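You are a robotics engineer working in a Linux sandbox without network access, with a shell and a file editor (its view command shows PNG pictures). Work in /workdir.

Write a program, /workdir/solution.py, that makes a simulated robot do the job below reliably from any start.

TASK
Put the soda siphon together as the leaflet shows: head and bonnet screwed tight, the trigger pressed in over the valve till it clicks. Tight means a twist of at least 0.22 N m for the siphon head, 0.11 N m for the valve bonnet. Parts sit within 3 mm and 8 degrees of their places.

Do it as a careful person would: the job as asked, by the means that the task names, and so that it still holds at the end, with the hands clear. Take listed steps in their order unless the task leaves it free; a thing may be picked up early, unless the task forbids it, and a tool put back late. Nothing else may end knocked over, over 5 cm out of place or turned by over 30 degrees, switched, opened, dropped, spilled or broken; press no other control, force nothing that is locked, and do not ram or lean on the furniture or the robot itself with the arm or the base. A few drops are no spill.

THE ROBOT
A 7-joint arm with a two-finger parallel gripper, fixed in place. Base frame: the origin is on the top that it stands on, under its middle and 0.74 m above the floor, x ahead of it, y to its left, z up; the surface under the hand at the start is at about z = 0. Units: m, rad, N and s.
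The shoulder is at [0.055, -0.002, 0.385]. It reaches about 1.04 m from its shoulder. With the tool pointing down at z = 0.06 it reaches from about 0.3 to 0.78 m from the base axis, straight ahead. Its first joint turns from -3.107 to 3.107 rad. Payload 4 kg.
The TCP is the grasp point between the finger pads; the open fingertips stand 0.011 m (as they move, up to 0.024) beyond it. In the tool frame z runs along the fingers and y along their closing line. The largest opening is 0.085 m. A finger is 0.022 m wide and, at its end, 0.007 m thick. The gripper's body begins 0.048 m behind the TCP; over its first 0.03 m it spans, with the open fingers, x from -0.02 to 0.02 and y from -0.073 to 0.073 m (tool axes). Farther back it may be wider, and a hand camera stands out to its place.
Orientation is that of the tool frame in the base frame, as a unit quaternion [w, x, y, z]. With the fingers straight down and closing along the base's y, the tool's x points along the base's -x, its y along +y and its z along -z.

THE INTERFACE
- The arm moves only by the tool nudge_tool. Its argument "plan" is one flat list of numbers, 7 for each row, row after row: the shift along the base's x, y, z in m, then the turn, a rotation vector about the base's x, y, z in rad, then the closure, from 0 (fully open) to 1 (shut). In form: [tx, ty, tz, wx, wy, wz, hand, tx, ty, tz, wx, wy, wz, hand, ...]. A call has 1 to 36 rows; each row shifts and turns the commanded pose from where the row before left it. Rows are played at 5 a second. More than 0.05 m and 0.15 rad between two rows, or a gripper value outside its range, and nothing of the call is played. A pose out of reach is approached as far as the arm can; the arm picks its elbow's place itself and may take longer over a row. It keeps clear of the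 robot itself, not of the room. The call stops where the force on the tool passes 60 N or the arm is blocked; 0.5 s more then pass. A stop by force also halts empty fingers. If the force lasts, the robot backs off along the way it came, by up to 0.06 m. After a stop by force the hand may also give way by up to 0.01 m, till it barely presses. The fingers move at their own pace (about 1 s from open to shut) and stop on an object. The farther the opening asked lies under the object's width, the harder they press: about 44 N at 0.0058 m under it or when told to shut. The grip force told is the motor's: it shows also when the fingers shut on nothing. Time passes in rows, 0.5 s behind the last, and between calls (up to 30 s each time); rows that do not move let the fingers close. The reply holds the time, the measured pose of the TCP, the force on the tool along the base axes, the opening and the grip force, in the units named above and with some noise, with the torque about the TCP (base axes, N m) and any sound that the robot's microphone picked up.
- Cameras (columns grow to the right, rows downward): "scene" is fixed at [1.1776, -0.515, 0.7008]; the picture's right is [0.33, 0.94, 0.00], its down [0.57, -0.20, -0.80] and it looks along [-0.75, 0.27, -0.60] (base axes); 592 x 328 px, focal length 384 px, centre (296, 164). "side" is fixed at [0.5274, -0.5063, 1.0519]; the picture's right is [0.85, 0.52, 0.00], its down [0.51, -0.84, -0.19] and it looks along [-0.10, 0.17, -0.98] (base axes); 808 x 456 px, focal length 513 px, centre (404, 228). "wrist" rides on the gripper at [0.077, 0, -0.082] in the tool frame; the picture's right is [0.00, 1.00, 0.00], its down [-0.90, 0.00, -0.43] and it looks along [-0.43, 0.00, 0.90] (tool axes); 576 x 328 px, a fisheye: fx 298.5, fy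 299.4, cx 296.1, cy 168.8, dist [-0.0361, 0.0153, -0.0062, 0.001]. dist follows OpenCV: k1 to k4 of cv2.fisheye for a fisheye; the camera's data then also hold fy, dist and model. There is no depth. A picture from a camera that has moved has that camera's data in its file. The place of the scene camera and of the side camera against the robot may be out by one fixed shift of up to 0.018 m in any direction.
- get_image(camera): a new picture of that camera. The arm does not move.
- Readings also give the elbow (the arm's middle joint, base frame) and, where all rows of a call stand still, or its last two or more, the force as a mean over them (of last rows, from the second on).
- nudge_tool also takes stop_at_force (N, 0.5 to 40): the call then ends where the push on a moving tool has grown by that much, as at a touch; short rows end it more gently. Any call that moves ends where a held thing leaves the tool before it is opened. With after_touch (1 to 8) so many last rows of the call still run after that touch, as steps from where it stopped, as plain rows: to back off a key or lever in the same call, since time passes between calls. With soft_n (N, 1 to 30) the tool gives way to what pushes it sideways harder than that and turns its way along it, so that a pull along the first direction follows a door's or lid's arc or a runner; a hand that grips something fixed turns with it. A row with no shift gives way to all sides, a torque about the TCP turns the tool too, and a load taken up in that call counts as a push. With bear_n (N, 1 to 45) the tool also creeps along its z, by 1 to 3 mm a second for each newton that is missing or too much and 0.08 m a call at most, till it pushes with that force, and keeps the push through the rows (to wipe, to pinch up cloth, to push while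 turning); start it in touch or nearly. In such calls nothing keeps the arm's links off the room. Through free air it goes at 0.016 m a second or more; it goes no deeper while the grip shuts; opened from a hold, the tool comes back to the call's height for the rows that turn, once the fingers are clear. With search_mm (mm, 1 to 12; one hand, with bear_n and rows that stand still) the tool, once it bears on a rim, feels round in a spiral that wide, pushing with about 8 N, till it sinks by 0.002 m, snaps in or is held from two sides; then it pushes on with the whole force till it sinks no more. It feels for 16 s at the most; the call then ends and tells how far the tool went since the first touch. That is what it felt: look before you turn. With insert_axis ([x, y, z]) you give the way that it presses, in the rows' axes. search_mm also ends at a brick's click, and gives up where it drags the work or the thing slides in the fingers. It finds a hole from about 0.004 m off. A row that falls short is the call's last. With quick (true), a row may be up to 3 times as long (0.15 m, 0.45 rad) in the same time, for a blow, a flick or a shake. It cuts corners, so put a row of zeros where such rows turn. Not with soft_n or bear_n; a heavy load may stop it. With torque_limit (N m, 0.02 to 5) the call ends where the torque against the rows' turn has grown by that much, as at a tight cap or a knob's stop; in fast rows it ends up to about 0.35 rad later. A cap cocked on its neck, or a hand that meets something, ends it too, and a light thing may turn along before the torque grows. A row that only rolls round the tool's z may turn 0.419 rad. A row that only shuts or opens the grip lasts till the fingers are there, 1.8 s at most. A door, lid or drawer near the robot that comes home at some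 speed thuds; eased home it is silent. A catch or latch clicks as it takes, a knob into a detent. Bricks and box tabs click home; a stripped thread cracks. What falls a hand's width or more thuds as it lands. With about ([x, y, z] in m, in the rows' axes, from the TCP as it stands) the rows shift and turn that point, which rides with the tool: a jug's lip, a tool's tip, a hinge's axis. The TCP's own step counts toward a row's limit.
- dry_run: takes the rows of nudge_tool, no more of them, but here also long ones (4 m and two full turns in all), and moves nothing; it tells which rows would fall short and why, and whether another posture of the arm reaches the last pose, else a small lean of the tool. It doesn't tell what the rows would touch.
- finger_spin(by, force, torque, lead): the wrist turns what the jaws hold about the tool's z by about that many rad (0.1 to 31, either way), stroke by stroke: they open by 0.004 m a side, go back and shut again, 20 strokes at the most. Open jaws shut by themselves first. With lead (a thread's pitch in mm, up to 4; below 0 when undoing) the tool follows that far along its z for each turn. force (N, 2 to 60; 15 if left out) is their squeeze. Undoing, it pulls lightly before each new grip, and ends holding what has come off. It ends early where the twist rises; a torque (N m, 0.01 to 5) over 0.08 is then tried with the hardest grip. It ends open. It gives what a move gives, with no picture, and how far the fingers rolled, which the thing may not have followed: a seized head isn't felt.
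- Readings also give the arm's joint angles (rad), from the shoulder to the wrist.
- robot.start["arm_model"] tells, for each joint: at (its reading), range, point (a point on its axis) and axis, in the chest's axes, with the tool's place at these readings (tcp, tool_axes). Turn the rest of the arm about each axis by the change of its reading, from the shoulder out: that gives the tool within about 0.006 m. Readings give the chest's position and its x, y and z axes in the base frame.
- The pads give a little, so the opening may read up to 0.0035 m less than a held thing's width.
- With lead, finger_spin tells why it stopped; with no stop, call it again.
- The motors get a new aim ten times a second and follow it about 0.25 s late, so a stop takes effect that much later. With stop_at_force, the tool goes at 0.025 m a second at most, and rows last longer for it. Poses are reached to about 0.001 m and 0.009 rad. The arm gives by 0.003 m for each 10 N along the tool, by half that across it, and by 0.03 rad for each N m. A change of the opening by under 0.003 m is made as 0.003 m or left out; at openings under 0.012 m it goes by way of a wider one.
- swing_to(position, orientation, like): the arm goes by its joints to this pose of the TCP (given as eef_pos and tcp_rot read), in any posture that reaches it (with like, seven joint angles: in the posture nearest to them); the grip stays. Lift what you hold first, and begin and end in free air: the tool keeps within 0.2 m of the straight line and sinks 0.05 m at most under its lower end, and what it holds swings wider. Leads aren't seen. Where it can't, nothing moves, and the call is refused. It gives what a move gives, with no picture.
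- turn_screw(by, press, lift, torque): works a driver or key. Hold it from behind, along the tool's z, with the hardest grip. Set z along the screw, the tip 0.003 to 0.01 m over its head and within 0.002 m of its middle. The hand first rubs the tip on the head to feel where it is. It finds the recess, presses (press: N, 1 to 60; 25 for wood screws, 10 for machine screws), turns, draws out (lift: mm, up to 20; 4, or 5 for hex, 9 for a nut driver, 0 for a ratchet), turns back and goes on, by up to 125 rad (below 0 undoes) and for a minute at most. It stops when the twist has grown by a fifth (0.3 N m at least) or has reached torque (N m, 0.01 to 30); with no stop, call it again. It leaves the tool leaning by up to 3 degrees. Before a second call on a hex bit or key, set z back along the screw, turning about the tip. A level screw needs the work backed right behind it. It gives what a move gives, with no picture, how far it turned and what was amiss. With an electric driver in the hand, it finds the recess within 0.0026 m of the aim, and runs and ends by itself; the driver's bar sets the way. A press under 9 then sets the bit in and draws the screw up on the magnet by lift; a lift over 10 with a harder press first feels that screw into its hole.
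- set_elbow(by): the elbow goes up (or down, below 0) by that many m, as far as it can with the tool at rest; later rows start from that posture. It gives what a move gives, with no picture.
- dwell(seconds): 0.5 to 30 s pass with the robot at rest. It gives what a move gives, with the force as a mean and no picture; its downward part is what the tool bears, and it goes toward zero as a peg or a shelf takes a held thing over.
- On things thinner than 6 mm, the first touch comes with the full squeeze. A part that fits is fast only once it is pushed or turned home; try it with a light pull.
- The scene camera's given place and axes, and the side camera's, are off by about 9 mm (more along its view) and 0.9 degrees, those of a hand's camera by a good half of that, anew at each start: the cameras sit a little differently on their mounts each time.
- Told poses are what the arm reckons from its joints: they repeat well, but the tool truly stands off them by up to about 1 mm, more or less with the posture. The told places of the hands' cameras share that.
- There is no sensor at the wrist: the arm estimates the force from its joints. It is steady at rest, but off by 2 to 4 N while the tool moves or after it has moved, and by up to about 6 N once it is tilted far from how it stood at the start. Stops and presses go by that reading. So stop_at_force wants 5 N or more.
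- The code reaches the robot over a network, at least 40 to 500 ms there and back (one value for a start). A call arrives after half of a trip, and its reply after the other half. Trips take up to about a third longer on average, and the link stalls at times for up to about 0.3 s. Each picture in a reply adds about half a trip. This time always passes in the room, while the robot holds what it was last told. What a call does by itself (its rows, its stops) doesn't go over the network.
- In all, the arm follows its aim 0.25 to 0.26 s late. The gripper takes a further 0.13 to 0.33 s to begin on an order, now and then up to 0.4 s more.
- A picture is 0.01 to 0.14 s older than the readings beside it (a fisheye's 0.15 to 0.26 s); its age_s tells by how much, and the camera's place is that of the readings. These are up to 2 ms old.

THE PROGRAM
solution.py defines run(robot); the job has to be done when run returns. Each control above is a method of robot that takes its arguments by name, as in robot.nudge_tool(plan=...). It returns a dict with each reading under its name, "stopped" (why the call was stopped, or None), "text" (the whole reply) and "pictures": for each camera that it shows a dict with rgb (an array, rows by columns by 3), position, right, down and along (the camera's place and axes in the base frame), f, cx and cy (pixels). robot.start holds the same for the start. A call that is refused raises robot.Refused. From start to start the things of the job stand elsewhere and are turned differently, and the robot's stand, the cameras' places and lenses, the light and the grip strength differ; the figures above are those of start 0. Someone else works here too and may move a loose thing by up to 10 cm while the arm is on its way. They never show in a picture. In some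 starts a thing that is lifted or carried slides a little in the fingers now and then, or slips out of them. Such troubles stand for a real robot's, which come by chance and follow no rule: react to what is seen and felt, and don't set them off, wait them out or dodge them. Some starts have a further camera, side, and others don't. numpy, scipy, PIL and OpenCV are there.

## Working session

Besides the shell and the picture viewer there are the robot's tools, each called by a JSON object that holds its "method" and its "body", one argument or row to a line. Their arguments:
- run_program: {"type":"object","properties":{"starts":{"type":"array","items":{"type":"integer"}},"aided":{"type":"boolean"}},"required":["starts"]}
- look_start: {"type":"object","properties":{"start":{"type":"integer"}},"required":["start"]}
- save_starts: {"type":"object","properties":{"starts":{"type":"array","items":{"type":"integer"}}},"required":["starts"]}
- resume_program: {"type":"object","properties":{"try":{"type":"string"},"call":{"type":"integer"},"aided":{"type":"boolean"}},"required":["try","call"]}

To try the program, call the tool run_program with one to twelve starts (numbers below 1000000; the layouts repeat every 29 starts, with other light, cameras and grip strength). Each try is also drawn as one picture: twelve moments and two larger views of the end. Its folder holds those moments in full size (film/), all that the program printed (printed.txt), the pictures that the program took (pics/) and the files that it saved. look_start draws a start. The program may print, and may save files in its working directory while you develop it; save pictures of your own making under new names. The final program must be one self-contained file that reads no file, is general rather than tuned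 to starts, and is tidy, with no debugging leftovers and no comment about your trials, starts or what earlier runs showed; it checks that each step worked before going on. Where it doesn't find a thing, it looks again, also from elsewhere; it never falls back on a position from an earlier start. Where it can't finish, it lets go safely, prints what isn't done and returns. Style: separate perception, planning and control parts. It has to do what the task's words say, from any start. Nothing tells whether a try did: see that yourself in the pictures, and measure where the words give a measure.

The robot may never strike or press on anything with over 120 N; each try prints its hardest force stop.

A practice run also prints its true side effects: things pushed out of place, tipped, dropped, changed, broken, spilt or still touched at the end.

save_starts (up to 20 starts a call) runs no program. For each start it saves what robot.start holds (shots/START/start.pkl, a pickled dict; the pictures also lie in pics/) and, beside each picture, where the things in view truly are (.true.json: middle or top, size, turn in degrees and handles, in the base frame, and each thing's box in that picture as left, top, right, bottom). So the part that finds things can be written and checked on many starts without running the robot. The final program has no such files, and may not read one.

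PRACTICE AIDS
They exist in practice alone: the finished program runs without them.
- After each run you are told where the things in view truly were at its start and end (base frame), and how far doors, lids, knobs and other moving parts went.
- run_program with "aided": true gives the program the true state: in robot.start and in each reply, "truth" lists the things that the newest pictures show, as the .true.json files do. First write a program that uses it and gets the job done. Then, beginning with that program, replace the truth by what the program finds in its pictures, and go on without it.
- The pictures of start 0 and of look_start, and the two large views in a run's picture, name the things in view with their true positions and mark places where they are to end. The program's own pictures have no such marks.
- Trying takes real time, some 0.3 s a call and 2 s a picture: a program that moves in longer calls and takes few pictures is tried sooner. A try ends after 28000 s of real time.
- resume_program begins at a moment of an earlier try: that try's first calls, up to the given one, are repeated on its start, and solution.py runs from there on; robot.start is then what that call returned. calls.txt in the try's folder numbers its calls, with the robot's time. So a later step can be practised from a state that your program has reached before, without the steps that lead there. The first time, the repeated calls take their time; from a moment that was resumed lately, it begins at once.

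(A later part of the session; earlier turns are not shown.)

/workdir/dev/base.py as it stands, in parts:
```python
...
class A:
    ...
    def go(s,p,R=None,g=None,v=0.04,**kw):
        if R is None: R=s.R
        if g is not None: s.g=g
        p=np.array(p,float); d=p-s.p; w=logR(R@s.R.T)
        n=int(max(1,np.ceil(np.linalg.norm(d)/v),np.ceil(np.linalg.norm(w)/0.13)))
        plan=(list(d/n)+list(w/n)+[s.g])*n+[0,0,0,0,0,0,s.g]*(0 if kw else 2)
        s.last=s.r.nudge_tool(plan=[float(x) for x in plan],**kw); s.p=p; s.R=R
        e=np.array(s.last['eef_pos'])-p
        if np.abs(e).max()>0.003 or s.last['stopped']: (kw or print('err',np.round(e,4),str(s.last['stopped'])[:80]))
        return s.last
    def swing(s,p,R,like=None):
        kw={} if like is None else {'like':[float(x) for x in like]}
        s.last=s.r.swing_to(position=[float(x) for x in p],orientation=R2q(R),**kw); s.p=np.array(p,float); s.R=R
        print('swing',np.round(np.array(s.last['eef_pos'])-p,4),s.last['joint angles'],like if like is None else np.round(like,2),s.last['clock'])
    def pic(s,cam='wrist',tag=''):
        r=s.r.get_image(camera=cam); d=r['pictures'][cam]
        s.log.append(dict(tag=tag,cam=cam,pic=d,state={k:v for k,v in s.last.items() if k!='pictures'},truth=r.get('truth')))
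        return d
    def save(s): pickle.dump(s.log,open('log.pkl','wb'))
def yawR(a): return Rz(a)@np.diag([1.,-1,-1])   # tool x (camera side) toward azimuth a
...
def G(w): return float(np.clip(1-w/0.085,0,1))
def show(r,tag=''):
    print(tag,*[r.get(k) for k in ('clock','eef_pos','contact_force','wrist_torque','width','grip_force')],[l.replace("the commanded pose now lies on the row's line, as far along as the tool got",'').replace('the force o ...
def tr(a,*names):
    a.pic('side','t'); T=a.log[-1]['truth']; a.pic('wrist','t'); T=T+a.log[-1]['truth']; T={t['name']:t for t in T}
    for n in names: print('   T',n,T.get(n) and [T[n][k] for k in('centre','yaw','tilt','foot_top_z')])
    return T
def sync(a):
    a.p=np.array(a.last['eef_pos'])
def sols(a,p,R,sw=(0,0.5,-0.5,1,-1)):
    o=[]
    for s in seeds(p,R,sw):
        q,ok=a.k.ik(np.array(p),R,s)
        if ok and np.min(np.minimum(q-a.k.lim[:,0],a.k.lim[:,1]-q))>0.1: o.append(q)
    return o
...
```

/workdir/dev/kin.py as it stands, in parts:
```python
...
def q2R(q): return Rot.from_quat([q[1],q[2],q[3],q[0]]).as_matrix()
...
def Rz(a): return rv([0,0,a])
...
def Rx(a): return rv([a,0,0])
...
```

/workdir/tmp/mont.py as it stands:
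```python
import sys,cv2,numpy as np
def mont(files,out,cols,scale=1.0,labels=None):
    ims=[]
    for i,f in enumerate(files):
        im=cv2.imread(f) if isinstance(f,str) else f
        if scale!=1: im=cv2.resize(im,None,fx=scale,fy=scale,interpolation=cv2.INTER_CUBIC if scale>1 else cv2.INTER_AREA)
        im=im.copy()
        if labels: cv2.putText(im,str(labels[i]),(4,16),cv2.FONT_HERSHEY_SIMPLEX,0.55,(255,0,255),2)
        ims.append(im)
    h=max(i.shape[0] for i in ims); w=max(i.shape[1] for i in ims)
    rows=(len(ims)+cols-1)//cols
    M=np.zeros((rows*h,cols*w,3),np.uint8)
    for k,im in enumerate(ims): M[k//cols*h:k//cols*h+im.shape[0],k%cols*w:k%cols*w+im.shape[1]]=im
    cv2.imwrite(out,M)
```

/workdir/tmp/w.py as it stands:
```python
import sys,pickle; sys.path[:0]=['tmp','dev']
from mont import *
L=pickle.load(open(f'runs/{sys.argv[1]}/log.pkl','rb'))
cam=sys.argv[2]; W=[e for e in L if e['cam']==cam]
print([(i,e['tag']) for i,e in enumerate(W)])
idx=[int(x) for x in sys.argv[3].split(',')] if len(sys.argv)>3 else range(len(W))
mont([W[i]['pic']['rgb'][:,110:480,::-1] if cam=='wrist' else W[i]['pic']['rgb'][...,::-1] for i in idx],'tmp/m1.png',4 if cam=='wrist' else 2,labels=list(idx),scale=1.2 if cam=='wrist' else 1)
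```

{"method": "resume_program", "body": {
  "try": "011_start8",
  "call": 184,
  "aided": true
}}

```text
start 8: the program ran to its end; ended at 337 s after 19 calls; force stops 0; side effects: sif spring is still touched; picture: runs/012_start8/film.png
truly, at the start (base frame, m): dip tube middle [0.208, -0.304, 0.078], turned -18.0 degrees; neck seal middle [0.265, -0.323, 0.027], turned -18.0 degrees; valve stem middle [0.351, -0.321, 0.035], turned 16.0 degrees; valve spring middle [0.676, -0.377, 0.012], turned 101.0 degrees; siphon head middle [0.453, -0.408, 0.016], turned -25.0 degrees; valve bonnet middle [0.608, -0.193, 0.011], turned -32.0 degrees; siphon trigger middle [0.607, -0.341, 0.007], turned 50.0 degrees; siphon bottle middle [0.5, -0.24, 0.078], turned 0.0 degrees; parts board middle [0.265, -0.323, 0.036], turned -18.0 degrees
truly, at the end (base frame, m): valve stem middle [0.5, -0.24, 0.2], turned -1.0 degrees; valve spring middle [0.499, -0.24, 0.203], turned 66.0 degrees; siphon head middle [0.495, -0.23, 0.172], turned 115.0 degrees; valve bonnet middle [0.608, -0.193, 0.011], turned -32.0 degrees; siphon trigger middle [0.607, -0.341, 0.007], turned 50.0 degrees; siphon bottle middle [0.5, -0.24, 0.078], turned 0.0 degrees; parts board middle [0.74, -0.2, 0.017], turned 0.0 degrees; leaflet middle [0.4, 0.05, 0.133], turned -1.0 degrees; parts board middle [0.265, -0.323, 0.036], turned -18.0 degrees
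grip 321.1 [0.6757, -0.3772, 0.0359] [0.2, 0.6, -0.8] [-0.25, 0.27, -0.05] 0.0125 15.9 []
lift 323.4 [0.6759, -0.3771, 0.1498] [1.0, 1.1, -1.0] [-0.31, 0.06, 0.01] 0.0125 19.3 []
   T valve stem [[0.5, -0.24, 0.2], -1.0, 0, [0.177, 0.223]]
   T valve spring [[0.499, -0.241, 0.276], 66.0, 0, [0.264, 0.288]]
above 330.4 [0.4983, -0.2406, 0.2683] [-0.1, 0.7, 0.3] [-0.15, 0.14, 0.15] 0.0125 18.9 []
   T valve stem [[0.5, -0.24, 0.2], -1.0, 0, [0.177, 0.223]]
   T valve spring [[0.499, -0.241, 0.245], 66.0, 0, [0.233, 0.257]]
in 336.3 [0.4989, -0.2404, 0.2265] [0.2, 0.7, 0.2] [-0.14, 0.0, -0.03] 0.0125 18.5 []
   T valve stem [[0.5, -0.24, 0.2], -1.0, 0, [0.177, 0.223]]
   T valve spring [[0.499, -0.24, 0.203], 66.0, 0, [0.191, 0.215]]
```

```bash
cd /workdir && tail -3 runs/012_start8/calls.txt; cat > solution.py <<'EOF'
import sys; sys.path.insert(0,'/workdir/dev')
from base import *
def run(robot):
    a=A(robot); a.g=G(0.03); B=np.array([.4995,-.2403,0]); Z=np.array([0,0,1.])
    a.p=B+0.227*Z; a.R=yawR(-1.1)
    a.go(a.p,g=G(0.022)); a.go(a.p+0.03*Z); tr(a,'valve stem','valve spring')
    def pick(P,ztip,wo,wc,yaw):
        a.go([a.p[0],a.p[1],0.28],g=G(wo)); a.go([P[0],P[1],0.28],yawR(yaw)); a.go([P[0],P[1],ztip+0.06]); a.pic('wrist','pre'); a.go([P[0],P[1],ztip+0.0235],v=0.01); 
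        show(a.go(a.p,g=G(wc)),'grip'); a.pic('wrist','held'); show(a.go([P[0],P[1],0.28],v=0.03),'lift');  a.go(B+0.28*Z,yawR(-1.1),v=0.03)
    pick([0.608,-0.193],0.006,0.05,0.026,0)
    a.go(B+(0.228+0.006+0.0235+0.004)*Z,v=0.01); a.pic('wrist','above')
    show(a.go(B+0.22*Z,stop_at_force=6,v=0.002),'in'); sync(a); tr(a,'valve stem','valve spring','valve bonnet')
    for i in range(2):
        r=robot.finger_spin(by=8,force=15,torque=0.13,lead=1.5); a.last=r; show(r,'spin'); print({k:v for k,v in r.items() if k not in('text','pictures')}); tr(a,'valve stem','valve spring','valve bonnet','siphon head')
    a.save()
EOF
```

```text
201 336.3 s nudge_tool
202 336.5 s get_image
203 336.9 s get_image
```

{"method": "resume_program", "body": {
  "try": "012_start8",
  "call": 203,
  "aided": true
}}

```text
start 8: the program ran to its end; ended at 367 s after 24 calls; force stops 0; side effects: sif head is still touched; picture: runs/013_start8/film.png
truly, at the start (base frame, m): dip tube middle [0.208, -0.304, 0.078], turned -18.0 degrees; neck seal middle [0.265, -0.323, 0.027], turned -18.0 degrees; valve stem middle [0.351, -0.321, 0.035], turned 16.0 degrees; valve spring middle [0.676, -0.377, 0.012], turned 101.0 degrees; siphon head middle [0.453, -0.408, 0.016], turned -25.0 degrees; valve bonnet middle [0.608, -0.193, 0.011], turned -32.0 degrees; siphon trigger middle [0.607, -0.341, 0.007], turned 50.0 degrees; siphon bottle middle [0.5, -0.24, 0.078], turned 0.0 degrees; parts board middle [0.265, -0.323, 0.036], turned -18.0 degrees
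truly, at the end (base frame, m): siphon head middle [0.456, -0.229, 0.176], turned 110.0 degrees; valve bonnet middle [0.604, -0.172, 0.016], turned 13.0 degrees; siphon trigger middle [0.607, -0.341, 0.007], turned 50.0 degrees; siphon bottle middle [0.483, -0.24, 0.085], turned -1.0 degrees; parts board middle [0.74, -0.2, 0.017], turned 0.0 degrees; parts board middle [0.265, -0.323, 0.036], turned -18.0 degrees; leaflet middle [0.4, 0.05, 0.133], turned -1.0 degrees
2]}, {'name': 'leaflet', 'centre': [0.4, 0.05, 0.133], 'size': [0.42, 0.193, 0.265], 'yaw': -1.0, 'tilt': 0, 'foot_top_z': [0.0, 0.265]}]}
   T valve stem [[0.452, -0.24, 0.204], -8.0, 16, [0.18, 0.228]]
   T valve spring [[0.453, -0.24, 0.2], 62.0, 16, [0.186, 0.214]]
   T valve bonnet [[0.604, -0.172, 0.016], 13.0, 90, [-0.006, 0.039]]
   T siphon head [[0.456, -0.229, 0.176], 110.0, 14, [0.138, 0.213]]
spin 366.2 [0.5056, -0.2402, 0.1681] [1.6, -0.3, -0.3] [-0.21, 0.11, -0.27] 0.0 27.8 ['fingers rolled: 0.0', 'strokes: 0', 'stopped: the jaws are shut, and hold nothing']
{'stopped': 'the jaws are shut, and hold nothing', 'clock': 366.2, 'eef_pos': [0.5056, -0.2402, 0.1681], 'tcp_rot': [0.003, 0.853, -0.522, -0.006], 'contact_force': [1.6, -0.3, -0.3], 'mean force': [1.49, -0.32, -0.27], 'wrist_torque': [-0.21, 0.11, -0.27], 'width': 0.0, 'grip_force': 27.8, 'joint angles': [-0.326, 0.747, 0.272, 1.606, -0.241, 0.834, -0.407], 'elbow': [0.3302, -0.0971, 0.6921], 'chest position': [-0.0002, 0.0001, 0.3847], 'chest axes': [[1.0, 0.0, 0.0], [0.0, 1.0, 0.0], [0.0, 0.0, 1.0]], 'fingers rolled': 0.0, 'strokes': 0, 'truth': [{'name': 'valve spring', 'centre': [0.453, -0.24, 0.2], 'size': [0.013, 0.013, 0.024], 'yaw': 62.0, 'tilt': 16, 'foot_top_z': [0.186, 0.214]}, {'name': 'siphon head', 'centre': [0.456, -0.229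, 0.176], 'size': [0.101, 0.042, 0.058], 'yaw': 110.0, 'tilt': 14, 'foot_top_z': [0.138, 0.213]}, {'name': 'valve bonnet', 'centre': [0.604, -0.172, 0.016], 'size': [0.032, 0.032, 0.022], 'yaw': 13.0, 'tilt': 90, 'foot_top_z': [-0.006, 0.039]}, {'name': 'siphon trigger', 'centre': [0.607, -0.341, 0.007], 'size': [0.084, 0.014, 0.055], 'yaw': 50.0, 'tilt': 90, 'foot_top_z': [0.0, 0.014]}, {'name': 'siphon bottle', 'centre': [0.483, -0.24, 0.085], 'size': [0.088, 0.088, 0.155], 'yaw': -1.0, 'tilt': 14, 'foot_top_z': [0.0, 0.171]}, {'name': 'parts board', 'centre': [0.74, -0.2, 0.017], 'size': [0.17, 0.09, 0.034], 'yaw': 0.0, 'tilt': 0, 'foot_top_z': [0.0, 0.034]}, {'name': 'parts board', 'centre': [0.265, -0.323, 0.036], 'size': [0.18, 0.09, 0.072], 'yaw': -18.0, 'tilt': 0, 'foot_top_z': [0.0, 0.072]}, {'name': 'leaflet', 'centre': [0.4, 0.05, 0.133], 'size': [0.42, 0.193, 0.265], 'yaw': -1.0, 'tilt': 0, 'foot_top_z': [0.0, 0.265]}]}
   T valve stem None
   T valve spring [[0.453, -0.24, 0.2], 62.0, 16, [0.186, 0.214]]
   T valve bonnet [[0.604, -0.172, 0.016], 13.0, 90, [-0.006, 0.039]]
   T siphon head [[0.456, -0.229, 0.176], 110.0, 14, [0.138, 0.213]]
```

```bash
cd /workdir && cut -c1-330 runs/013_start8/printed.txt | head -16
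```

```text
   T valve stem [[0.5, -0.24, 0.2], -1.0, 0, [0.177, 0.223]]
   T valve spring [[0.5, -0.24, 0.196], 67.0, 0, [0.184, 0.208]]
grip 352.0 [0.6077, -0.1929, 0.0288] [-0.4, 1.6, -1.5] [-0.39, -0.02, 0.08] 0.032 23.5 []
err [-0.0012  0.0004 -0.115 ] stopped in row 5: the held thing left the tool; the commanded pose is now the me
lift 354.1 [0.6068, -0.1926, 0.165] [1.2, 0.4, -1.6] [-0.28, 0.25, -0.16] 0.0254 0.0 ['stopped in row 5: the held thing left the tool; the commanded pose is now the measured one']
err [-1.000e-04  1.000e-03 -1.117e-01] None
err [ 0.0043  0.0007 -0.0949] None
in 360.2 [0.5047, -0.2397, 0.1675] [1.4, 1.1, 3.2] [-0.21, 0.21, -0.37] 0.0254 0.1 ['stopped in row 3: force; ']
   T valve stem [[0.442, -0.24, 0.203], -7.0, 19, [0.179, 0.227]]
   T valve spring [[0.444, -0.24, 0.199], 63.0, 19, [0.185, 0.213]]
   T valve bonnet [[0.604, -0.172, 0.016], 13.0, 90, [-0.006, 0.039]]
spin 363.4 [0.5056, -0.2401, 0.1681] [1.5, -0.6, -0.5] [-0.2, 0.09, -0.26] 0.0 27.7 ['fingers rolled: 0.0', 'strokes: 0', 'stopped: the jaws are shut, and hold nothing']
{'stopped': 'the jaws are shut, and hold nothing', 'clock': 363.4, 'eef_pos': [0.5056, -0.2401, 0.1681], 'tcp_rot': [0.003, 0.853, -0.522, -0.006], 'contact_force': [1.5, -0.6, -0.5], 'mean force': [1.47, -1.19, -0.41], 'wrist_torque': [-0.2, 0.09, -0.26], 'width': 0.0, 'grip_force': 27.7, 'joint angles': [-0.326, 0.747, 0.272, 
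   T valve stem [[0.452, -0.24, 0.204], -8.0, 16, [0.18, 0.228]]
   T valve spring [[0.453, -0.24, 0.2], 62.0, 16, [0.186, 0.214]]
   T valve bonnet [[0.604, -0.172, 0.016], 13.0, 90, [-0.006, 0.039]]
```

View /workdir/runs/013_start8/film.png

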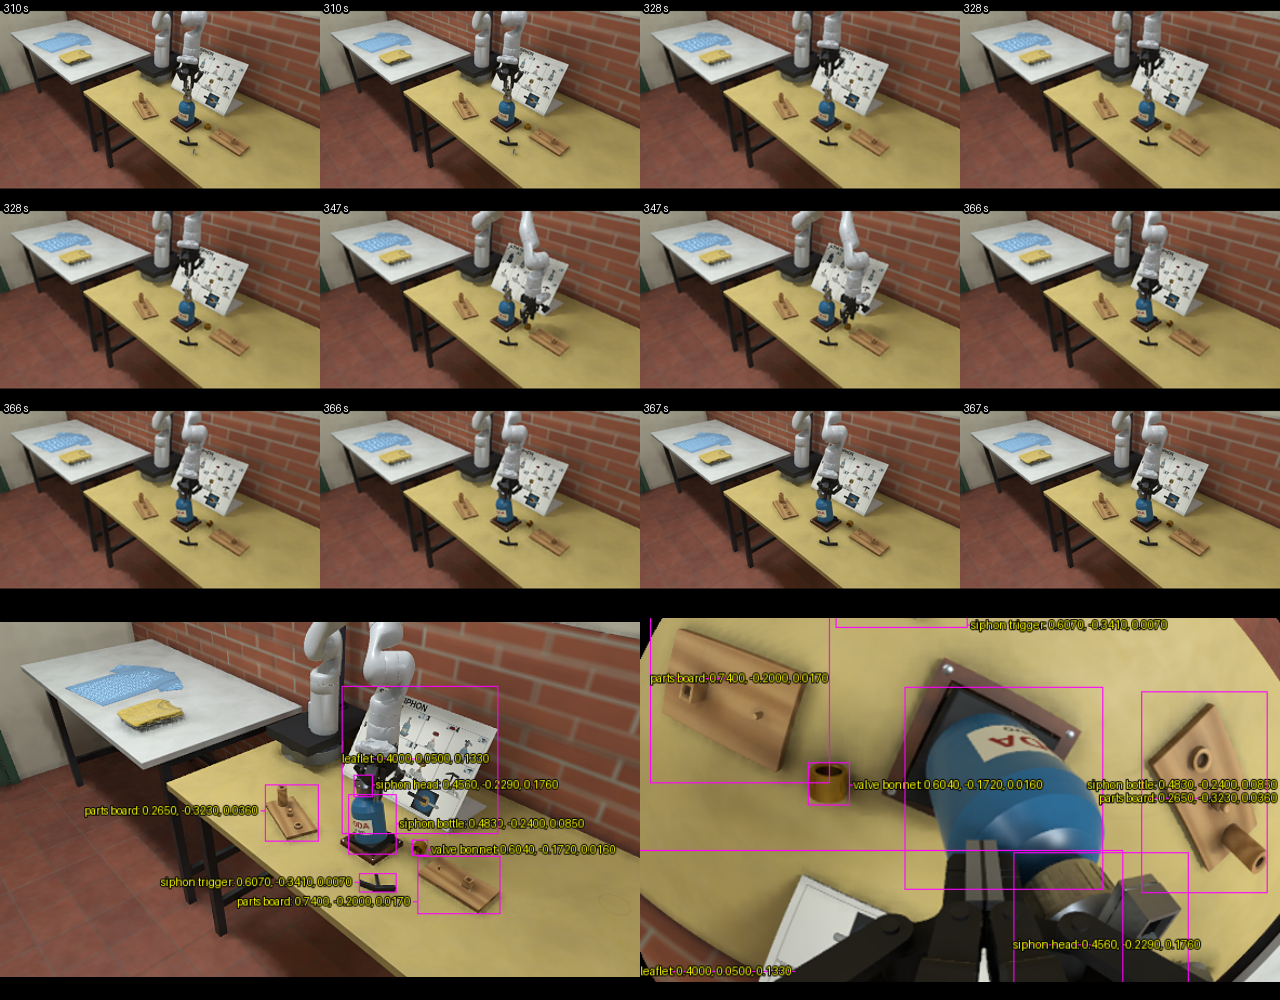

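```bash
cd /workdir && python - <<'EOF'
s=open('dev/base.py').read()
s=s.replace("        e=np.array(s.last['eef_pos'])-p\n        if np.abs","        if 'left the tool' in str(s.last['stopped']): s.save(); raise RuntimeError('lost '+str(s.last['eef_pos']))\n        e=np.array(s.last['eef_pos'])-p\n        if np.abs")
open('dev/base.py','w').write(s)
s=open('solution.py').read()
s=s.replace(" print({k:v for k,v in r.items() if k not in('text','pictures')});","")
open('solution.py','w').write(s)
EOF
```

```text
(no output)
```

{"method": "resume_program", "body": {
  "try": "012_start8",
  "call": 203,
  "aided": true
}}

```text
start 8: the program ran to its end; ended at 448 s after 24 calls; force stops 0; side effects: none; picture: runs/014_start8/film.png
truly, at the start (base frame, m): dip tube middle [0.208, -0.304, 0.078], turned -18.0 degrees; neck seal middle [0.265, -0.323, 0.027], turned -18.0 degrees; valve stem middle [0.351, -0.321, 0.035], turned 16.0 degrees; valve spring middle [0.676, -0.377, 0.012], turned 101.0 degrees; siphon head middle [0.453, -0.408, 0.016], turned -25.0 degrees; valve bonnet middle [0.608, -0.193, 0.011], turned -32.0 degrees; siphon trigger middle [0.607, -0.341, 0.007], turned 50.0 degrees; siphon bottle middle [0.5, -0.24, 0.078], turned 0.0 degrees; parts board middle [0.265, -0.323, 0.036], turned -18.0 degrees
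truly, at the end (base frame, m): valve stem middle [0.5, -0.241, 0.2], turned -12.0 degrees; siphon head middle [0.495, -0.23, 0.172], turned 115.0 degrees; valve bonnet middle [0.5, -0.24, 0.203], turned 68.0 degrees; siphon trigger middle [0.607, -0.341, 0.007], turned 50.0 degrees; siphon bottle middle [0.5, -0.24, 0.078], turned -1.0 degrees; parts board middle [0.74, -0.2, 0.017], turned 0.0 degrees; leaflet middle [0.4, 0.05, 0.133], turned -1.0 degrees; parts board middle [0.265, -0.323, 0.036], turned -18.0 degrees
   T valve stem [[0.5, -0.24, 0.2], -1.0, 0, [0.177, 0.223]]
   T valve spring [[0.5, -0.24, 0.196], 67.0, 0, [0.184, 0.208]]
grip 352.0 [0.6073, -0.1933, 0.0291] [0.4, 0.8, -1.4] [-0.32, 0.11, 0.13] 0.032 24.3 []
lift 355.2 [0.6073, -0.193, 0.2792] [1.4, 1.1, -0.9] [-0.34, 0.26, -0.16] 0.032 23.3 []
in 364.9 [0.4992, -0.24, 0.2243] [1.2, 1.2, 0.6] [-0.27, 0.13, 0.12] 0.032 23.7 ['stopped in row 21: force; ']
   T valve stem [[0.5, -0.24, 0.2], -12.0, 0, [0.177, 0.223]]
   T valve spring [[0.5, -0.241, 0.196], 60.0, 0, [0.184, 0.208]]
   T valve bonnet [[0.499, -0.24, 0.206], -94.0, 0, [0.195, 0.217]]
spin 401.0 [0.4998, -0.2405, 0.2232] [0.7, 0.4, 0.5] [-0.29, 0.17, -0.04] 0.048 0.1 ['fingers rolled: 7.994', 'strokes: 4']
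   T valve stem [[0.5, -0.241, 0.2], -12.0, 0, [0.177, 0.223]]
   T valve spring None
   T valve bonnet [[0.5, -0.24, 0.205], 167.0, 0, [0.194, 0.216]]
   T siphon head [[0.495, -0.23, 0.172], 115.0, 0, [0.143, 0.201]]
spin 447.5 [0.5, -0.2411, 0.2215] [0.9, 0.1, -0.7] [-0.28, 0.12, -0.07] 0.048 0.1 ['fingers rolled: 7.994', 'strokes: 4']
   T valve stem [[0.5, -0.241, 0.2], -12.0, 0, [0.177, 0.223]]
   T valve spring None
   T valve bonnet [[0.5, -0.24, 0.203], 68.0, 0, [0.192, 0.214]]
   T siphon head [[0.495, -0.23, 0.172], 115.0, 0, [0.143, 0.201]]
```

```bash
cd /workdir && tail -1 runs/014_start8/calls.txt; cat > solution.py <<'EOF'
import sys; sys.path.insert(0,'/workdir/dev')
from base import *
def run(robot):
    a=A(robot); a.g=G(0.048); B=np.array([.4995,-.2403,0]); Z=np.array([0,0,1.])
    for i in range(3):
        r=robot.finger_spin(by=8,force=15,torque=0.15,lead=1.25); a.last=r; show(r,'spin'); tr(a,'valve stem','valve bonnet','siphon head','siphon bottle')
    a.save()
EOF
```

```text
227 448.0 s get_image
```

{"method": "resume_program", "body": {
  "try": "014_start8",
  "call": 227,
  "aided": true
}}

```text
start 8: the program ran to its end; ended at 503 s after 9 calls; force stops 0; side effects: none; picture: runs/015_start8/film.png
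truly, at the start (base frame, m): dip tube middle [0.208, -0.304, 0.078], turned -18.0 degrees; neck seal middle [0.265, -0.323, 0.027], turned -18.0 degrees; valve stem middle [0.351, -0.321, 0.035], turned 16.0 degrees; valve spring middle [0.676, -0.377, 0.012], turned 101.0 degrees; siphon head middle [0.453, -0.408, 0.016], turned -25.0 degrees; valve bonnet middle [0.608, -0.193, 0.011], turned -32.0 degrees; siphon trigger middle [0.607, -0.341, 0.007], turned 50.0 degrees; siphon bottle middle [0.5, -0.24, 0.078], turned 0.0 degrees; parts board middle [0.265, -0.323, 0.036], turned -18.0 degrees
truly, at the end (base frame, m): valve stem middle [0.5, -0.241, 0.2], turned -27.0 degrees; siphon head middle [0.498, -0.229, 0.172], turned 100.0 degrees; valve bonnet middle [0.5, -0.24, 0.203], turned -106.0 degrees; siphon trigger middle [0.607, -0.341, 0.007], turned 50.0 degrees; siphon bottle middle [0.5, -0.24, 0.078], turned -1.0 degrees; parts board middle [0.74, -0.2, 0.017], turned 0.0 degrees; leaflet middle [0.4, 0.05, 0.133], turned -1.0 degrees; parts board middle [0.265, -0.323, 0.036], turned -18.0 degrees
spin 475.8 [0.4997, -0.2405, 0.2206] [0.5, 0.7, -1.0] [-0.29, 0.11, 0.04] 0.048 0.0 ['fingers rolled: 2.635', 'strokes: 4', 'stopped: the twist at the wrist rose to the torque asked for']
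   T valve stem [[0.5, -0.241, 0.2], -22.0, 0, [0.177, 0.223]]
   T valve bonnet [[0.5, -0.24, 0.203], -102.0, 0, [0.192, 0.214]]
   T siphon head [[0.497, -0.23, 0.172], 105.0, 0, [0.143, 0.201]]
   T siphon bottle [[0.5, -0.24, 0.078], -1.0, 0, [0.0, 0.155]]
spin 489.1 [0.4996, -0.2403, 0.2205] [1.2, 1.1, -0.7] [-0.38, 0.15, -0.1] 0.048 0.1 ['fingers rolled: 0.0', 'strokes: 2', 'stopped: the twist at the wrist rose to the torque asked for']
   T valve stem [[0.5, -0.241, 0.2], -25.0, 0, [0.177, 0.223]]
   T valve bonnet [[0.5, -0.24, 0.203], -104.0, 0, [0.192, 0.214]]
   T siphon head [[0.497, -0.229, 0.172], 102.0, 0, [0.143, 0.201]]
   T siphon bottle [[0.5, -0.24, 0.078], -1.0, 0, [0.0, 0.155]]
spin 502.2 [0.4996, -0.2404, 0.2205] [0.7, 0.6, -0.2] [-0.31, 0.19, -0.16] 0.048 0.1 ['fingers rolled: 0.035', 'strokes: 2', 'stopped: the twist at the wrist rose to the torque asked for']
   T valve stem [[0.5, -0.241, 0.2], -27.0, 0, [0.177, 0.223]]
   T valve bonnet [[0.5, -0.24, 0.203], -106.0, 0, [0.192, 0.214]]
   T siphon head [[0.498, -0.229, 0.172], 100.0, 0, [0.143, 0.201]]
   T siphon bottle [[0.5, -0.24, 0.078], -1.0, 0, [0.0, 0.155]]
```

```bash
cd /workdir && cut -c1-250 runs/010_start8/printed.txt | tail -40; sed -n '95,163p' runs/011_start8/calls.txt | awk '{printf "%s:%s:%s  ",$1,$2,substr($4,1,3)}'; wc -l runs/009_start8/calls.txt runs/010_start8/calls.txt
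```

```text
turn 173.6 [0.5004, -0.2403, 0.1985] [1.0, 0.5, 6.8] [-0.21, 0.33, 0.09] 0.032 38.8 []
turn 175.9 [0.5002, -0.2404, 0.1981] [1.6, -0.1, 7.0] [-0.17, 0.47, -0.12] 0.032 38.5 []
   T siphon head [[0.505, -0.25, 0.175], -63.0, 0, [0.146, 0.204]]
err [-0.0006  0.001  -0.0038] None
err [-0.0003 -0.0002 -0.0034] None
err [-0.0004  0.0002 -0.0034] None
err [-0.0007  0.0005 -0.0034] None
grip 190.8 [0.5002, -0.24, 0.1981] [0.9, 1.2, 6.1] [-0.02, 0.37, -0.01] 0.032 38.8 []
turn 193.1 [0.5003, -0.2401, 0.1978] [-0.5, 0.4, 7.8] [0.0, 0.25, -0.01] 0.032 38.8 []
turn 195.4 [0.5003, -0.2403, 0.1976] [-0.6, 0.5, 5.7] [-0.3, 0.09, 0.09] 0.032 39.2 []
turn 197.8 [0.5002, -0.2403, 0.1973] [1.4, 0.0, 6.2] [-0.18, 0.46, -0.18] 0.032 38.6 []
   T siphon head [[0.495, -0.23, 0.174], 117.0, 0, [0.145, 0.203]]
err [-0.0008  0.0006 -0.0042] None
err [-0.0003  0.0001 -0.0042] None
err [-0.0007  0.0005 -0.0039] None
err [-0.0009  0.0004 -0.0041] None
grip 212.7 [0.4998, -0.2398, 0.197] [0.2, 0.4, 5.7] [0.09, 0.34, -0.08] 0.032 38.1 []
turn 215.0 [0.5001, -0.2399, 0.1967] [1.3, -0.1, 5.8] [-0.02, 0.2, -0.04] 0.032 38.6 []
turn 217.3 [0.5004, -0.2402, 0.1965] [0.8, 1.6, 6.9] [-0.32, 0.54, -0.06] 0.032 38.3 []
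turn 219.8 [0.5003, -0.2405, 0.1962] [0.5, 0.8, 7.3] [-0.28, 0.37, 0.02] 0.032 39.2 []
   T siphon head [[0.505, -0.25, 0.173], -62.0, 0, [0.144, 0.202]]
err [-0.0013  0.0006 -0.0031] None
err [-0.0005  0.0005 -0.0032] None
err [-0.0004  0.0006 -0.0036] None
err [-0.0005  0.0009 -0.0037] None
grip 234.6 [0.5001, -0.2399, 0.1962] [-1.3, 0.7, 5.6] [-0.24, 0.15, 0.15] 0.032 38.4 []
turn 236.9 [0.5004, -0.24, 0.1959] [0.0, 0.7, 4.8] [-0.14, -0.01, 0.05] 0.032 38.7 []
turn 239.3 [0.5005, -0.2403, 0.1955] [0.9, 1.0, 5.9] [-0.07, 0.24, 0.02] 0.032 38.6 []
turn 241.6 [0.5002, -0.2405, 0.1952] [1.1, 0.9, 7.1] [-0.1, 0.36, -0.02] 0.032 38.8 []
   T siphon head [[0.495, -0.23, 0.172], 118.0, 0, [0.143, 0.201]]
err [-0.0013  0.0007 -0.0034] None
err [-0.0008  0.0004 -0.0034] None
err [-0.0012  0.0003 -0.0032] None
err [-0.0007  0.0004 -0.0036] None
grip 256.5 [0.4999, -0.2402, 0.1953] [-0.1, 2.1, 4.6] [-0.21, 0.09, -0.02] 0.032 38.6 []
turn 257.8 [0.5, -0.2406, 0.1953] [0.4, 1.0, -0.7] [-0.35, 0.32, -0.05] 0.0312 38.8 ['stopped in row 4: the torque grew by the amount asked; the commanded pose is now the measured one']
   T siphon head [[0.495, -0.23, 0.172], 115.0, 0, [0.143, 0.201]]
 260.2 [0.5, -0.2406, 0.1953] [0.6, 0.8, -0.9] [-0.36, 0.31, -0.03] 0.0312 38.4 []
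 261.9 [0.5, -0.2406, 0.1953] [0.5, 0.9, -1.4] [-0.35, 0.27, -0.04] 0.0421 0.1 []
   T siphon head [[0.495, -0.23, 0.172], 115.0, 0, [0.143, 0.201]]
95:154.7:get  96:157.0:nud  97:158.3:nud  98:162.0:nud  99:165.7:nud  100:167.0:nud  101:168.9:nud  102:171.3:nud  103:173.6:nud  104:175.9:nud  105:176.1:get  106:176.5:get  107:178.7:nud  108:180.0:nud  109:183.8:nud  110:187.5:nud  111:188.8:nud  112:190.8:nud  113:193.1:nud  114:195.4:nud  115:197.8:nud  116:197.9:get  117:198.2:get  118:200.5:nud  119:201.8:nud  120:205.5:nud  121:209.2:nud  122:210.5:nud  123:212.7:nud  124:215.0:nud  125:217.3:nud  126:219.8:nud  127:220.0:get  128:220.3:get  129:222.6:nud  130:223.9:nud  131:227.6:nud  132:231.3:nud  133:232.6:nud  134:234.6:nud  135:236.9:nud  136:239.3:nud  137:241.6:nud  138:241.8:get  139:242.2:get  140:244.4:nud  141:245.7:nud  142:249.5:nud  143:253.2:nud  144:254.5:nud  145:256.5:nud  146:257.8:nud  147:258.0:get  148:258.3:get  149:260.2:dwe  150:261.9:nud  151:263.3:nud  152:263.5:get  153:263.8:get  154:266.8:nud  155:267.0:get  156:269.8:nud  157:270.0:get  158:272.8:nud  159:273.1:get  160:275.9:nud  161:276.1:get  162:278.9:nud  163:279.2:get    84 runs/009_start8/calls.txt
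 163 runs/010_start8/calls.txt
 247 total
```

```bash
cd /workdir && cat > solution.py <<'EOF'
import sys; sys.path.insert(0,'/workdir/dev')
from base import *
def run(robot):
    a=A(robot); a.g=1
    # back off a little, then tighten in small steps
    r=robot.nudge_tool(plan=[0,0,0,0,0,0.1,1]*4); show(r,'back'); tr(a,'siphon head')
    for i in range(22):
        r=robot.nudge_tool(plan=[0,0,0,0,0,-0.03,1]*3+[0,0,0,0,0,0,1]*3); R=q2R(r['tcp_rot'])
        p=robot.get_image(camera='side'); T={t['name']:t for t in p['truth']}
        print(i,round(np.degrees(np.arctan2(R[1,0],R[0,0])),1),T['siphon head']['yaw'],T['siphon bottle']['yaw'],T['siphon bottle']['tilt'],r['wrist_torque'],r['width'],r['joint angles'][6],r['stopped'],[l for l in r['text'].split('\n') if 'sound' in l or 'hear' in l])
EOF
```

```text
(no output)
```

{"method": "resume_program", "body": {
  "try": "010_start8",
  "call": 146,
  "aided": true
}}

```text
start 8: the program ran to its end; ended at 310 s after 47 calls; force stops 0; side effects: sif head is still touched; picture: runs/016_start8/film.png
truly, at the start (base frame, m): dip tube middle [0.208, -0.304, 0.078], turned -18.0 degrees; neck seal middle [0.265, -0.323, 0.027], turned -18.0 degrees; valve stem middle [0.351, -0.321, 0.035], turned 16.0 degrees; valve spring middle [0.676, -0.377, 0.012], turned 101.0 degrees; siphon head middle [0.453, -0.408, 0.016], turned -25.0 degrees; valve bonnet middle [0.608, -0.193, 0.011], turned -32.0 degrees; siphon trigger middle [0.607, -0.341, 0.007], turned 50.0 degrees; siphon bottle middle [0.5, -0.24, 0.078], turned 0.0 degrees; parts board middle [0.265, -0.323, 0.036], turned -18.0 degrees
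truly, at the end (base frame, m): valve stem middle [0.351, -0.321, 0.035], turned 16.0 degrees; valve spring middle [0.676, -0.377, 0.012], turned 101.0 degrees; siphon head middle [0.504, -0.23, 0.172], turned 68.0 degrees; valve bonnet middle [0.608, -0.193, 0.011], turned -32.0 degrees; siphon trigger middle [0.607, -0.341, 0.007], turned 50.0 degrees; siphon bottle middle [0.5, -0.24, 0.078], turned -1.0 degrees; parts board middle [0.74, -0.2, 0.017], turned 0.0 degrees; leaflet middle [0.4, 0.05, 0.133], turned -1.0 degrees; parts board middle [0.265, -0.323, 0.036], turned -18.0 degrees
back 259.3 [0.5003, -0.2405, 0.1954] [-0.3, -0.2, -2.2] [-0.27, 0.03, -0.05] 0.0312 38.9 []
   T siphon head [[0.492, -0.233, 0.172], 138.0, 0, [0.143, 0.201]]
0 -58.3 136.0 0.0 0 [-0.37, 0.44, -0.03] 0.0308 -0.311 None []
1 -63.4 131.0 0.0 0 [-0.25, 0.18, -0.03] 0.0308 -0.384 None []
2 -68.7 125.0 0.0 0 [-0.25, 0.22, 0.02] 0.0308 -0.461 None []
3 -73.7 120.0 0.0 0 [-0.07, 0.14, -0.07] 0.0308 -0.532 None []
4 -78.8 115.0 0.0 0 [0.0, 0.37, -0.03] 0.0308 -0.606 None []
5 -84.0 110.0 0.0 0 [-0.2, -0.05, 0.04] 0.0308 -0.681 None []
6 -88.9 107.0 -1.0 0 [-0.21, 0.11, 0.23] 0.0308 -0.749 None []
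7 -93.5 103.0 -1.0 0 [-0.26, 0.4, 0.37] 0.0312 -0.819 None []
8 -98.8 101.0 -1.0 0 [-0.41, 0.22, 0.38] 0.0312 -0.894 None []
9 -104.1 101.0 -1.0 0 [-0.33, 0.25, 0.24] 0.0316 -0.972 None []
10 -109.6 101.0 -1.0 0 [-0.26, 0.3, 0.11] 0.032 -1.049 None []
11 -114.1 101.0 -1.0 0 [-0.29, 0.17, 0.57] 0.032 -1.114 None []
12 -118.5 98.0 -1.0 0 [-0.04, 0.12, 0.85] 0.032 -1.175 None []
13 -123.0 95.0 -1.0 0 [-0.43, 0.12, 1.32] 0.0324 -1.241 None []
14 -127.5 90.0 -1.0 0 [0.31, 0.0, 1.63] 0.0324 -1.304 None []
15 -132.1 86.0 -1.0 0 [0.19, -0.14, 1.95] 0.0328 -1.375 None []
16 -136.8 82.0 -1.0 0 [0.06, -0.11, 2.45] 0.0331 -1.442 None []
17 -141.1 79.0 -1.0 0 [-0.14, -0.31, 2.69] 0.0343 -1.501 None []
18 -146.1 77.0 -1.0 0 [-0.97, -0.12, 2.87] 0.0363 -1.574 None []
19 -150.5 74.0 -1.0 0 [-0.47, -0.19, 3.18] 0.0378 -1.641 None []
20 -155.2 71.0 -1.0 0 [-0.14, -0.23, 3.41] 0.0398 -1.712 None []
21 -159.6 68.0 -1.0 0 [-0.29, -0.34, 3.71] 0.0413 -1.777 None []
```

```bash
cd /workdir && cat > solution.py <<'EOF'
import sys; sys.path.insert(0,'/workdir/dev')
from base import *
def run(robot):
    a=A(robot); a.g=1
    def st(i,r):
        R=q2R(r['tcp_rot']); p=robot.get_image(camera='side'); T={t['name']:t for t in p['truth']}; p=robot.get_image(camera='wrist'); T.update({t['name']:t for t in p['truth']})
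        print(i,round(np.degrees(np.arctan2(R[1,0],R[0,0])),1),'head',T['siphon head']['yaw'],'bon',T['valve bonnet']['yaw'],T['valve bonnet']['foot_top_z'],r['wrist_torque'][2],r['width'],r['joint angles'][6],r['stopped'],[l for l in r['text'].split('\n') if 'sound' in l or 'hear' in l or 'crack' in l])
    r=robot.nudge_tool(plan=[0,0,0,0,0,0.4,G(0.048)]*5); st('back',r)
    r=robot.nudge_tool(plan=[0,0,0,0,0,0,1]); st('grip',r)
    r=robot.nudge_tool(plan=[0,0,-0.00004,0,0,-0.2,1]*10); st('turn',r)
    for i in range(24):
        r=robot.nudge_tool(plan=[0,0,0,0,0,-0.035,1]*3+[0,0,0,0,0,0,1]*2); st(i,r)
    r=robot.nudge_tool(plan=[0,0,0,0,0,0,G(0.048)]); st('open',r)
    for t in (0.3,0.6,1.5):
        r=robot.finger_spin(by=1,force=40,torque=t); st('spin',r); show(r)
EOF
```

```text
(no output)
```

{"method": "resume_program", "body": {
  "try": "014_start8",
  "call": 227,
  "aided": true
}}

```text
start 8: the program ran to its end; ended at 574 s after 93 calls; force stops 0; side effects: none; picture: runs/017_start8/film.png
truly, at the start (base frame, m): dip tube middle [0.208, -0.304, 0.078], turned -18.0 degrees; neck seal middle [0.265, -0.323, 0.027], turned -18.0 degrees; valve stem middle [0.351, -0.321, 0.035], turned 16.0 degrees; valve spring middle [0.676, -0.377, 0.012], turned 101.0 degrees; siphon head middle [0.453, -0.408, 0.016], turned -25.0 degrees; valve bonnet middle [0.608, -0.193, 0.011], turned -32.0 degrees; siphon trigger middle [0.607, -0.341, 0.007], turned 50.0 degrees; siphon bottle middle [0.5, -0.24, 0.078], turned 0.0 degrees; parts board middle [0.265, -0.323, 0.036], turned -18.0 degrees
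truly, at the end (base frame, m): valve stem middle [0.501, -0.241, 0.2], turned -33.0 degrees; siphon head middle [0.499, -0.229, 0.172], turned 93.0 degrees; valve bonnet middle [0.5, -0.24, 0.203], turned -116.0 degrees; siphon trigger middle [0.607, -0.341, 0.007], turned 50.0 degrees; siphon bottle middle [0.5, -0.24, 0.078], turned -1.0 degrees; parts board middle [0.74, -0.2, 0.017], turned 0.0 degrees; leaflet middle [0.4, 0.05, 0.133], turned -1.0 degrees; parts board middle [0.265, -0.323, 0.036], turned -18.0 degrees
 head 115.0 bon -52.0 [0.192, 0.214] -0.16 0.032 -1.389 None []
1 -92.3 head 115.0 bon -59.0 [0.192, 0.214] -0.13 0.032 -1.487 None []
2 -98.0 head 115.0 bon -64.0 [0.192, 0.214] -0.08 0.032 -1.573 None []
3 -104.0 head 115.0 bon -70.0 [0.192, 0.214] -0.09 0.032 -1.66 None []
4 -110.0 head 112.0 bon -76.0 [0.192, 0.214] -0.01 0.032 -1.742 None []
5 -116.1 head 109.0 bon -82.0 [0.192, 0.214] 0.01 0.032 -1.847 None []
6 -122.1 head 107.0 bon -88.0 [0.192, 0.214] -0.07 0.032 -1.929 None []
7 -127.9 head 106.0 bon -93.0 [0.192, 0.214] -0.01 0.032 -2.012 None []
8 -134.2 head 105.0 bon -96.0 [0.192, 0.214] -0.01 0.0316 -2.096 None []
9 -140.0 head 105.0 bon -97.0 [0.192, 0.214] -0.01 0.0312 -2.176 None []
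10 -146.2 head 104.0 bon -103.0 [0.192, 0.214] -0.08 0.0312 -2.262 None []
11 -152.1 head 101.0 bon -108.0 [0.192, 0.214] 0.07 0.0308 -2.346 None []
12 -157.7 head 98.0 bon -112.0 [0.192, 0.214] 0.18 0.0308 -2.438 None []
13 -163.6 head 95.0 bon -114.0 [0.192, 0.214] 0.17 0.0312 -2.52 None []
14 -169.9 head 95.0 bon -114.0 [0.192, 0.214] 0.15 0.032 -2.608 None []
15 -175.9 head 95.0 bon -115.0 [0.192, 0.214] 0.02 0.032 -2.691 None []
16 177.7 head 95.0 bon -114.0 [0.192, 0.214] -0.1 0.0316 -2.784 None []
17 171.6 head 95.0 bon -115.0 [0.192, 0.214] 0.24 0.0308 -2.841 None []
18 166.3 head 94.0 bon -115.0 [0.192, 0.214] 0.47 0.0312 -2.864 None []
19 160.0 head 94.0 bon -115.0 [0.192, 0.214] 0.28 0.0316 -2.89 None []
20 153.9 head 94.0 bon -115.0 [0.192, 0.214] 0.06 0.032 -2.918 None []
21 147.4 head 94.0 bon -115.0 [0.192, 0.214] -0.02 0.0316 -2.948 None []
22 141.6 head 94.0 bon -115.0 [0.192, 0.214] 0.07 0.0312 -2.978 None []
23 136.2 head 94.0 bon -116.0 [0.192, 0.214] 0.38 0.0312 -2.993 None []
open 135.0 head 93.0 bon -116.0 [0.192, 0.214] -0.18 0.0484 -3.009 None []
spin 170.0 head 93.0 bon -114.0 [0.192, 0.214] -0.01 0.0472 -2.485 the twist at the wrist rose to the torque asked for []
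 540.6 [0.5004, -0.2405, 0.2222] [0.9, 0.6, -0.3] [-0.27, 0.31, -0.01] 0.0472 0.1 ['fingers rolled: 0.332', 'strokes: 2', 'stopped: the twist at the wrist rose to the torque asked for']
spin 174.6 head 93.0 bon -116.0 [0.192, 0.214] -0.01 0.0468 -2.398 None []
 556.8 [0.4998, -0.2405, 0.2221] [0.8, 0.4, -1.3] [-0.31, 0.11, -0.01] 0.0468 0.0 ['fingers rolled: 0.995', 'strokes: 2']
spin 178.7 head 93.0 bon -116.0 [0.192, 0.214] -0.08 0.0468 -2.278 None []
 572.9 [0.5001, -0.2405, 0.2223] [0.6, 1.2, -1.5] [-0.38, 0.09, -0.08] 0.0468 0.1 ['fingers rolled: 0.995', 'strokes: 2']
```

```bash
cd /workdir && tail -1 runs/015_start8/calls.txt; cat > solution.py <<'EOF'
import sys; sys.path.insert(0,'/workdir/dev')
from base import *
def run(robot):
    a=A(robot); a.g=G(0.048); Z=np.array([0,0,1.]); d=np.radians
    a.go(a.p+0.1*Z,g=G(0.03))
    al=d(80); z=-np.array([0,np.sin(al),np.cos(al)]); y0=-0.0065+0.011*np.cos(al)+0.0005; z0=0.0455-0.011*np.sin(al)-0.0135/np.tan(al)
    tipc=np.array([0,y0,z0]); gp=tipc-0.0238*z
    Rt=Rz(d(50))@Rx(d(90)); pt=np.array([0.607,-0.341,0.007])-Rt@[-0.004,0,0.0275]
    Rh=Rz(d(100)); ph=np.array([0.5,-0.2403,0.143]); mouth=ph+Rh@[-0.033,0,0.048]
    best=None
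    for sg in (1,-1):
        y=np.array([sg,0,0.]); Rg=np.c_[np.cross(y,z),y,z]
        s1=sols(a,pt+Rt@gp,Rt@Rg); s2=sols(a,mouth+Rh@gp,Rh@Rg); print(sg,(Rh@Rg)[2,0],len(s1),len(s2))
        if (Rh@Rg)[2,0]>0: best=(Rg,s1,s2)
    Rg,s1,s2=best
    q1=min(s1,key=lambda q:np.abs(q-a.q).max()); q2=min(s2,key=lambda q:np.abs(q-q1).max())
    P=pt+Rt@gp; R=Rt@Rg
    a.swing(P+0.15*Z+[-0.04,0.02,0],R,q1); a.go(P+0.05*Z,v=0.02); a.pic('wrist','pre'); show(a.go(P,v=0.01),'at'); show(a.go(P,g=1),'grip'); a.pic('wrist','held')
    a.go(P+0.05*Z,v=0.02); a.go(P+0.27*Z+[-0.06,0.02,0],v=0.03); tr(a,'siphon trigger')
    P=mouth+Rh@gp; R=Rh@Rg
    a.swing(P+0.09*Z,R,q2); tr(a,'siphon trigger'); show(a.go(P+0.01*Z,v=0.01),'above'); tr(a,'siphon trigger','siphon head'); print('want',mouth+0.01*Z+Rh@[-0.004,0,0.0275])
    show(a.go(P-0.008*Z,stop_at_force=6,v=0.002),'in'); sync(a); tr(a,'siphon trigger','siphon head','siphon bottle')
    a.save()
EOF
```

```text
236 502.8 s get_image
```

{"method": "resume_program", "body": {
  "try": "015_start8",
  "call": 236,
  "aided": true
}}

```text
start 8: the program ran to its end; ended at 536 s after 20 calls; force stops 0; side effects: none; picture: runs/018_start8/film.png
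truly, at the start (base frame, m): dip tube middle [0.208, -0.304, 0.078], turned -18.0 degrees; neck seal middle [0.265, -0.323, 0.027], turned -18.0 degrees; valve stem middle [0.351, -0.321, 0.035], turned 16.0 degrees; valve spring middle [0.676, -0.377, 0.012], turned 101.0 degrees; siphon head middle [0.453, -0.408, 0.016], turned -25.0 degrees; valve bonnet middle [0.608, -0.193, 0.011], turned -32.0 degrees; siphon trigger middle [0.607, -0.341, 0.007], turned 50.0 degrees; siphon bottle middle [0.5, -0.24, 0.078], turned 0.0 degrees; parts board middle [0.265, -0.323, 0.036], turned -18.0 degrees
truly, at the end (base frame, m): valve stem middle [0.5, -0.241, 0.2], turned -27.0 degrees; siphon head middle [0.498, -0.229, 0.172], turned 100.0 degrees; valve bonnet middle [0.5, -0.24, 0.203], turned -106.0 degrees; siphon trigger middle [0.514, -0.347, 0.007], turned 52.0 degrees; siphon bottle middle [0.5, -0.24, 0.078], turned -1.0 degrees; parts board middle [0.265, -0.323, 0.036], turned -18.0 degrees; parts board middle [0.74, -0.2, 0.017], turned 0.0 degrees; leaflet middle [0.4, 0.05, 0.133], turned -1.0 degrees
1 -0.984807753012208 6 4
-1 0.984807753012208 7 4
swing [-0.     -0.0003 -0.0004] [-0.339, 1.117, 0.67, 0.874, -0.585, 1.482, 0.15] [-0.45  1.43  0.5   0.55 -0.53  1.4   0.02] 507.8
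at 512.6 [0.6166, -0.3439, 0.026] [1.2, 1.2, 0.0] [-0.49, 0.16, -0.04] 0.03 0.0 []
grip 514.5 [0.6166, -0.3439, 0.0261] [1.2, 1.3, 0.0] [-0.5, 0.15, -0.04] 0.0 30.9 []
   T siphon trigger [[0.514, -0.347, 0.007], 52.0, 90, [0.0, 0.014]]
swing [-0.0003 -0.0002  0.0002] [-1.895, 1.185, -1.077, 2.155, 1.576, -0.431, -0.075] [-1.86  1.41 -0.95  2.11  1.57 -0.44  0.16] 528.1
   T siphon trigger [[0.514, -0.347, 0.007], 52.0, 90, [0.0, 0.014]]
above 531.5 [0.4868, -0.276, 0.2373] [1.3, -0.2, 0.3] [-0.29, -0.18, 0.07] 0.0 30.9 []
   T siphon trigger [[0.514, -0.347, 0.007], 52.0, 90, [0.0, 0.014]]
   T siphon head [[0.498, -0.229, 0.172], 100.0, 0, [0.143, 0.201]]
want [ 0.50642498 -0.27673789  0.2285    ]
in 534.9 [0.4868, -0.276, 0.219] [1.6, -0.4, 1.3] [-0.25, 0.06, 0.14] 0.0 31.1 []
   T siphon trigger [[0.514, -0.347, 0.007], 52.0, 90, [0.0, 0.014]]
   T siphon head [[0.498, -0.229, 0.172], 100.0, 0, [0.143, 0.201]]
   T siphon bottle [[0.5, -0.24, 0.078], -1.0, 0, [0.0, 0.155]]
```

```bash
cd /workdir && python tmp/w.py 018_start8 wrist 0,1 && python - <<'EOF'
import pickle
L=pickle.load(open('runs/018_start8/log.pkl','rb'))
for e in L[:2]: print(e['tag'],[t['centre'] for t in e['truth'] if 'trigger' in t['name']])
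EOF
head -245 runs/018_start8/calls.txt | tail -10
```

```text
[(0, 'pre'), (1, 'held'), (2, 't'), (3, 't'), (4, 't'), (5, 't')]
pre [[0.514, -0.347, 0.007]]
held [[0.514, -0.347, 0.007]]
236 502.8 s get_image
237 504.6 s nudge_tool
238 507.8 s swing_to
239 510.1 s nudge_tool
240 510.4 s get_image
241 512.6 s nudge_tool
242 514.5 s nudge_tool
243 514.8 s get_image
244 516.6 s nudge_tool
245 519.3 s nudge_tool
```

View /workdir/tmp/m1.png

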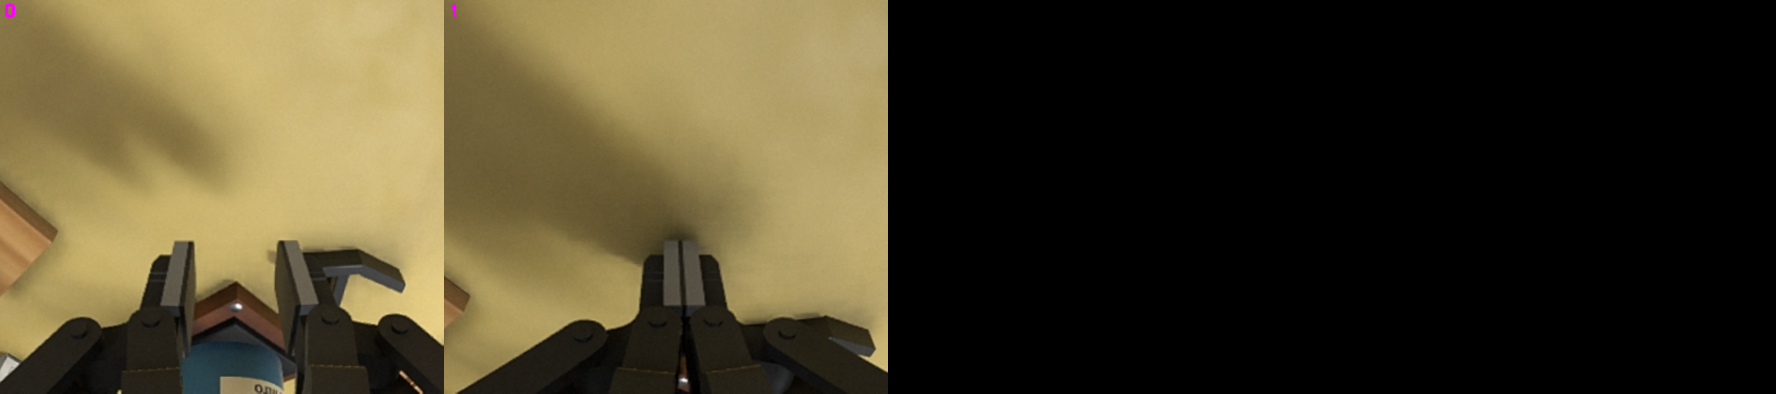

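```bash
cd /workdir && python - <<'EOF'
s=open('solution.py').read()
s=s.replace("Rt=Rz(d(50))@Rx(d(90)); pt=np.array([0.607,-0.341,0.007])","Rt=Rz(d(52))@Rx(d(90)); pt=np.array([0.514,-0.347,0.007])").replace("al=d(80)","al=d(62)").replace("P+0.15*Z+[-0.04,0.02,0]","P+0.15*Z").replace("P+0.27*Z+[-0.06,0.02,0]","P+0.27*Z")
s=s.replace("    a.swing(P+0.15*Z,R,q1)","    a.swing(P+0.12*Z,R,q1)")
open('solution.py','w').write(s)
EOF
```

```text
(no output)
```

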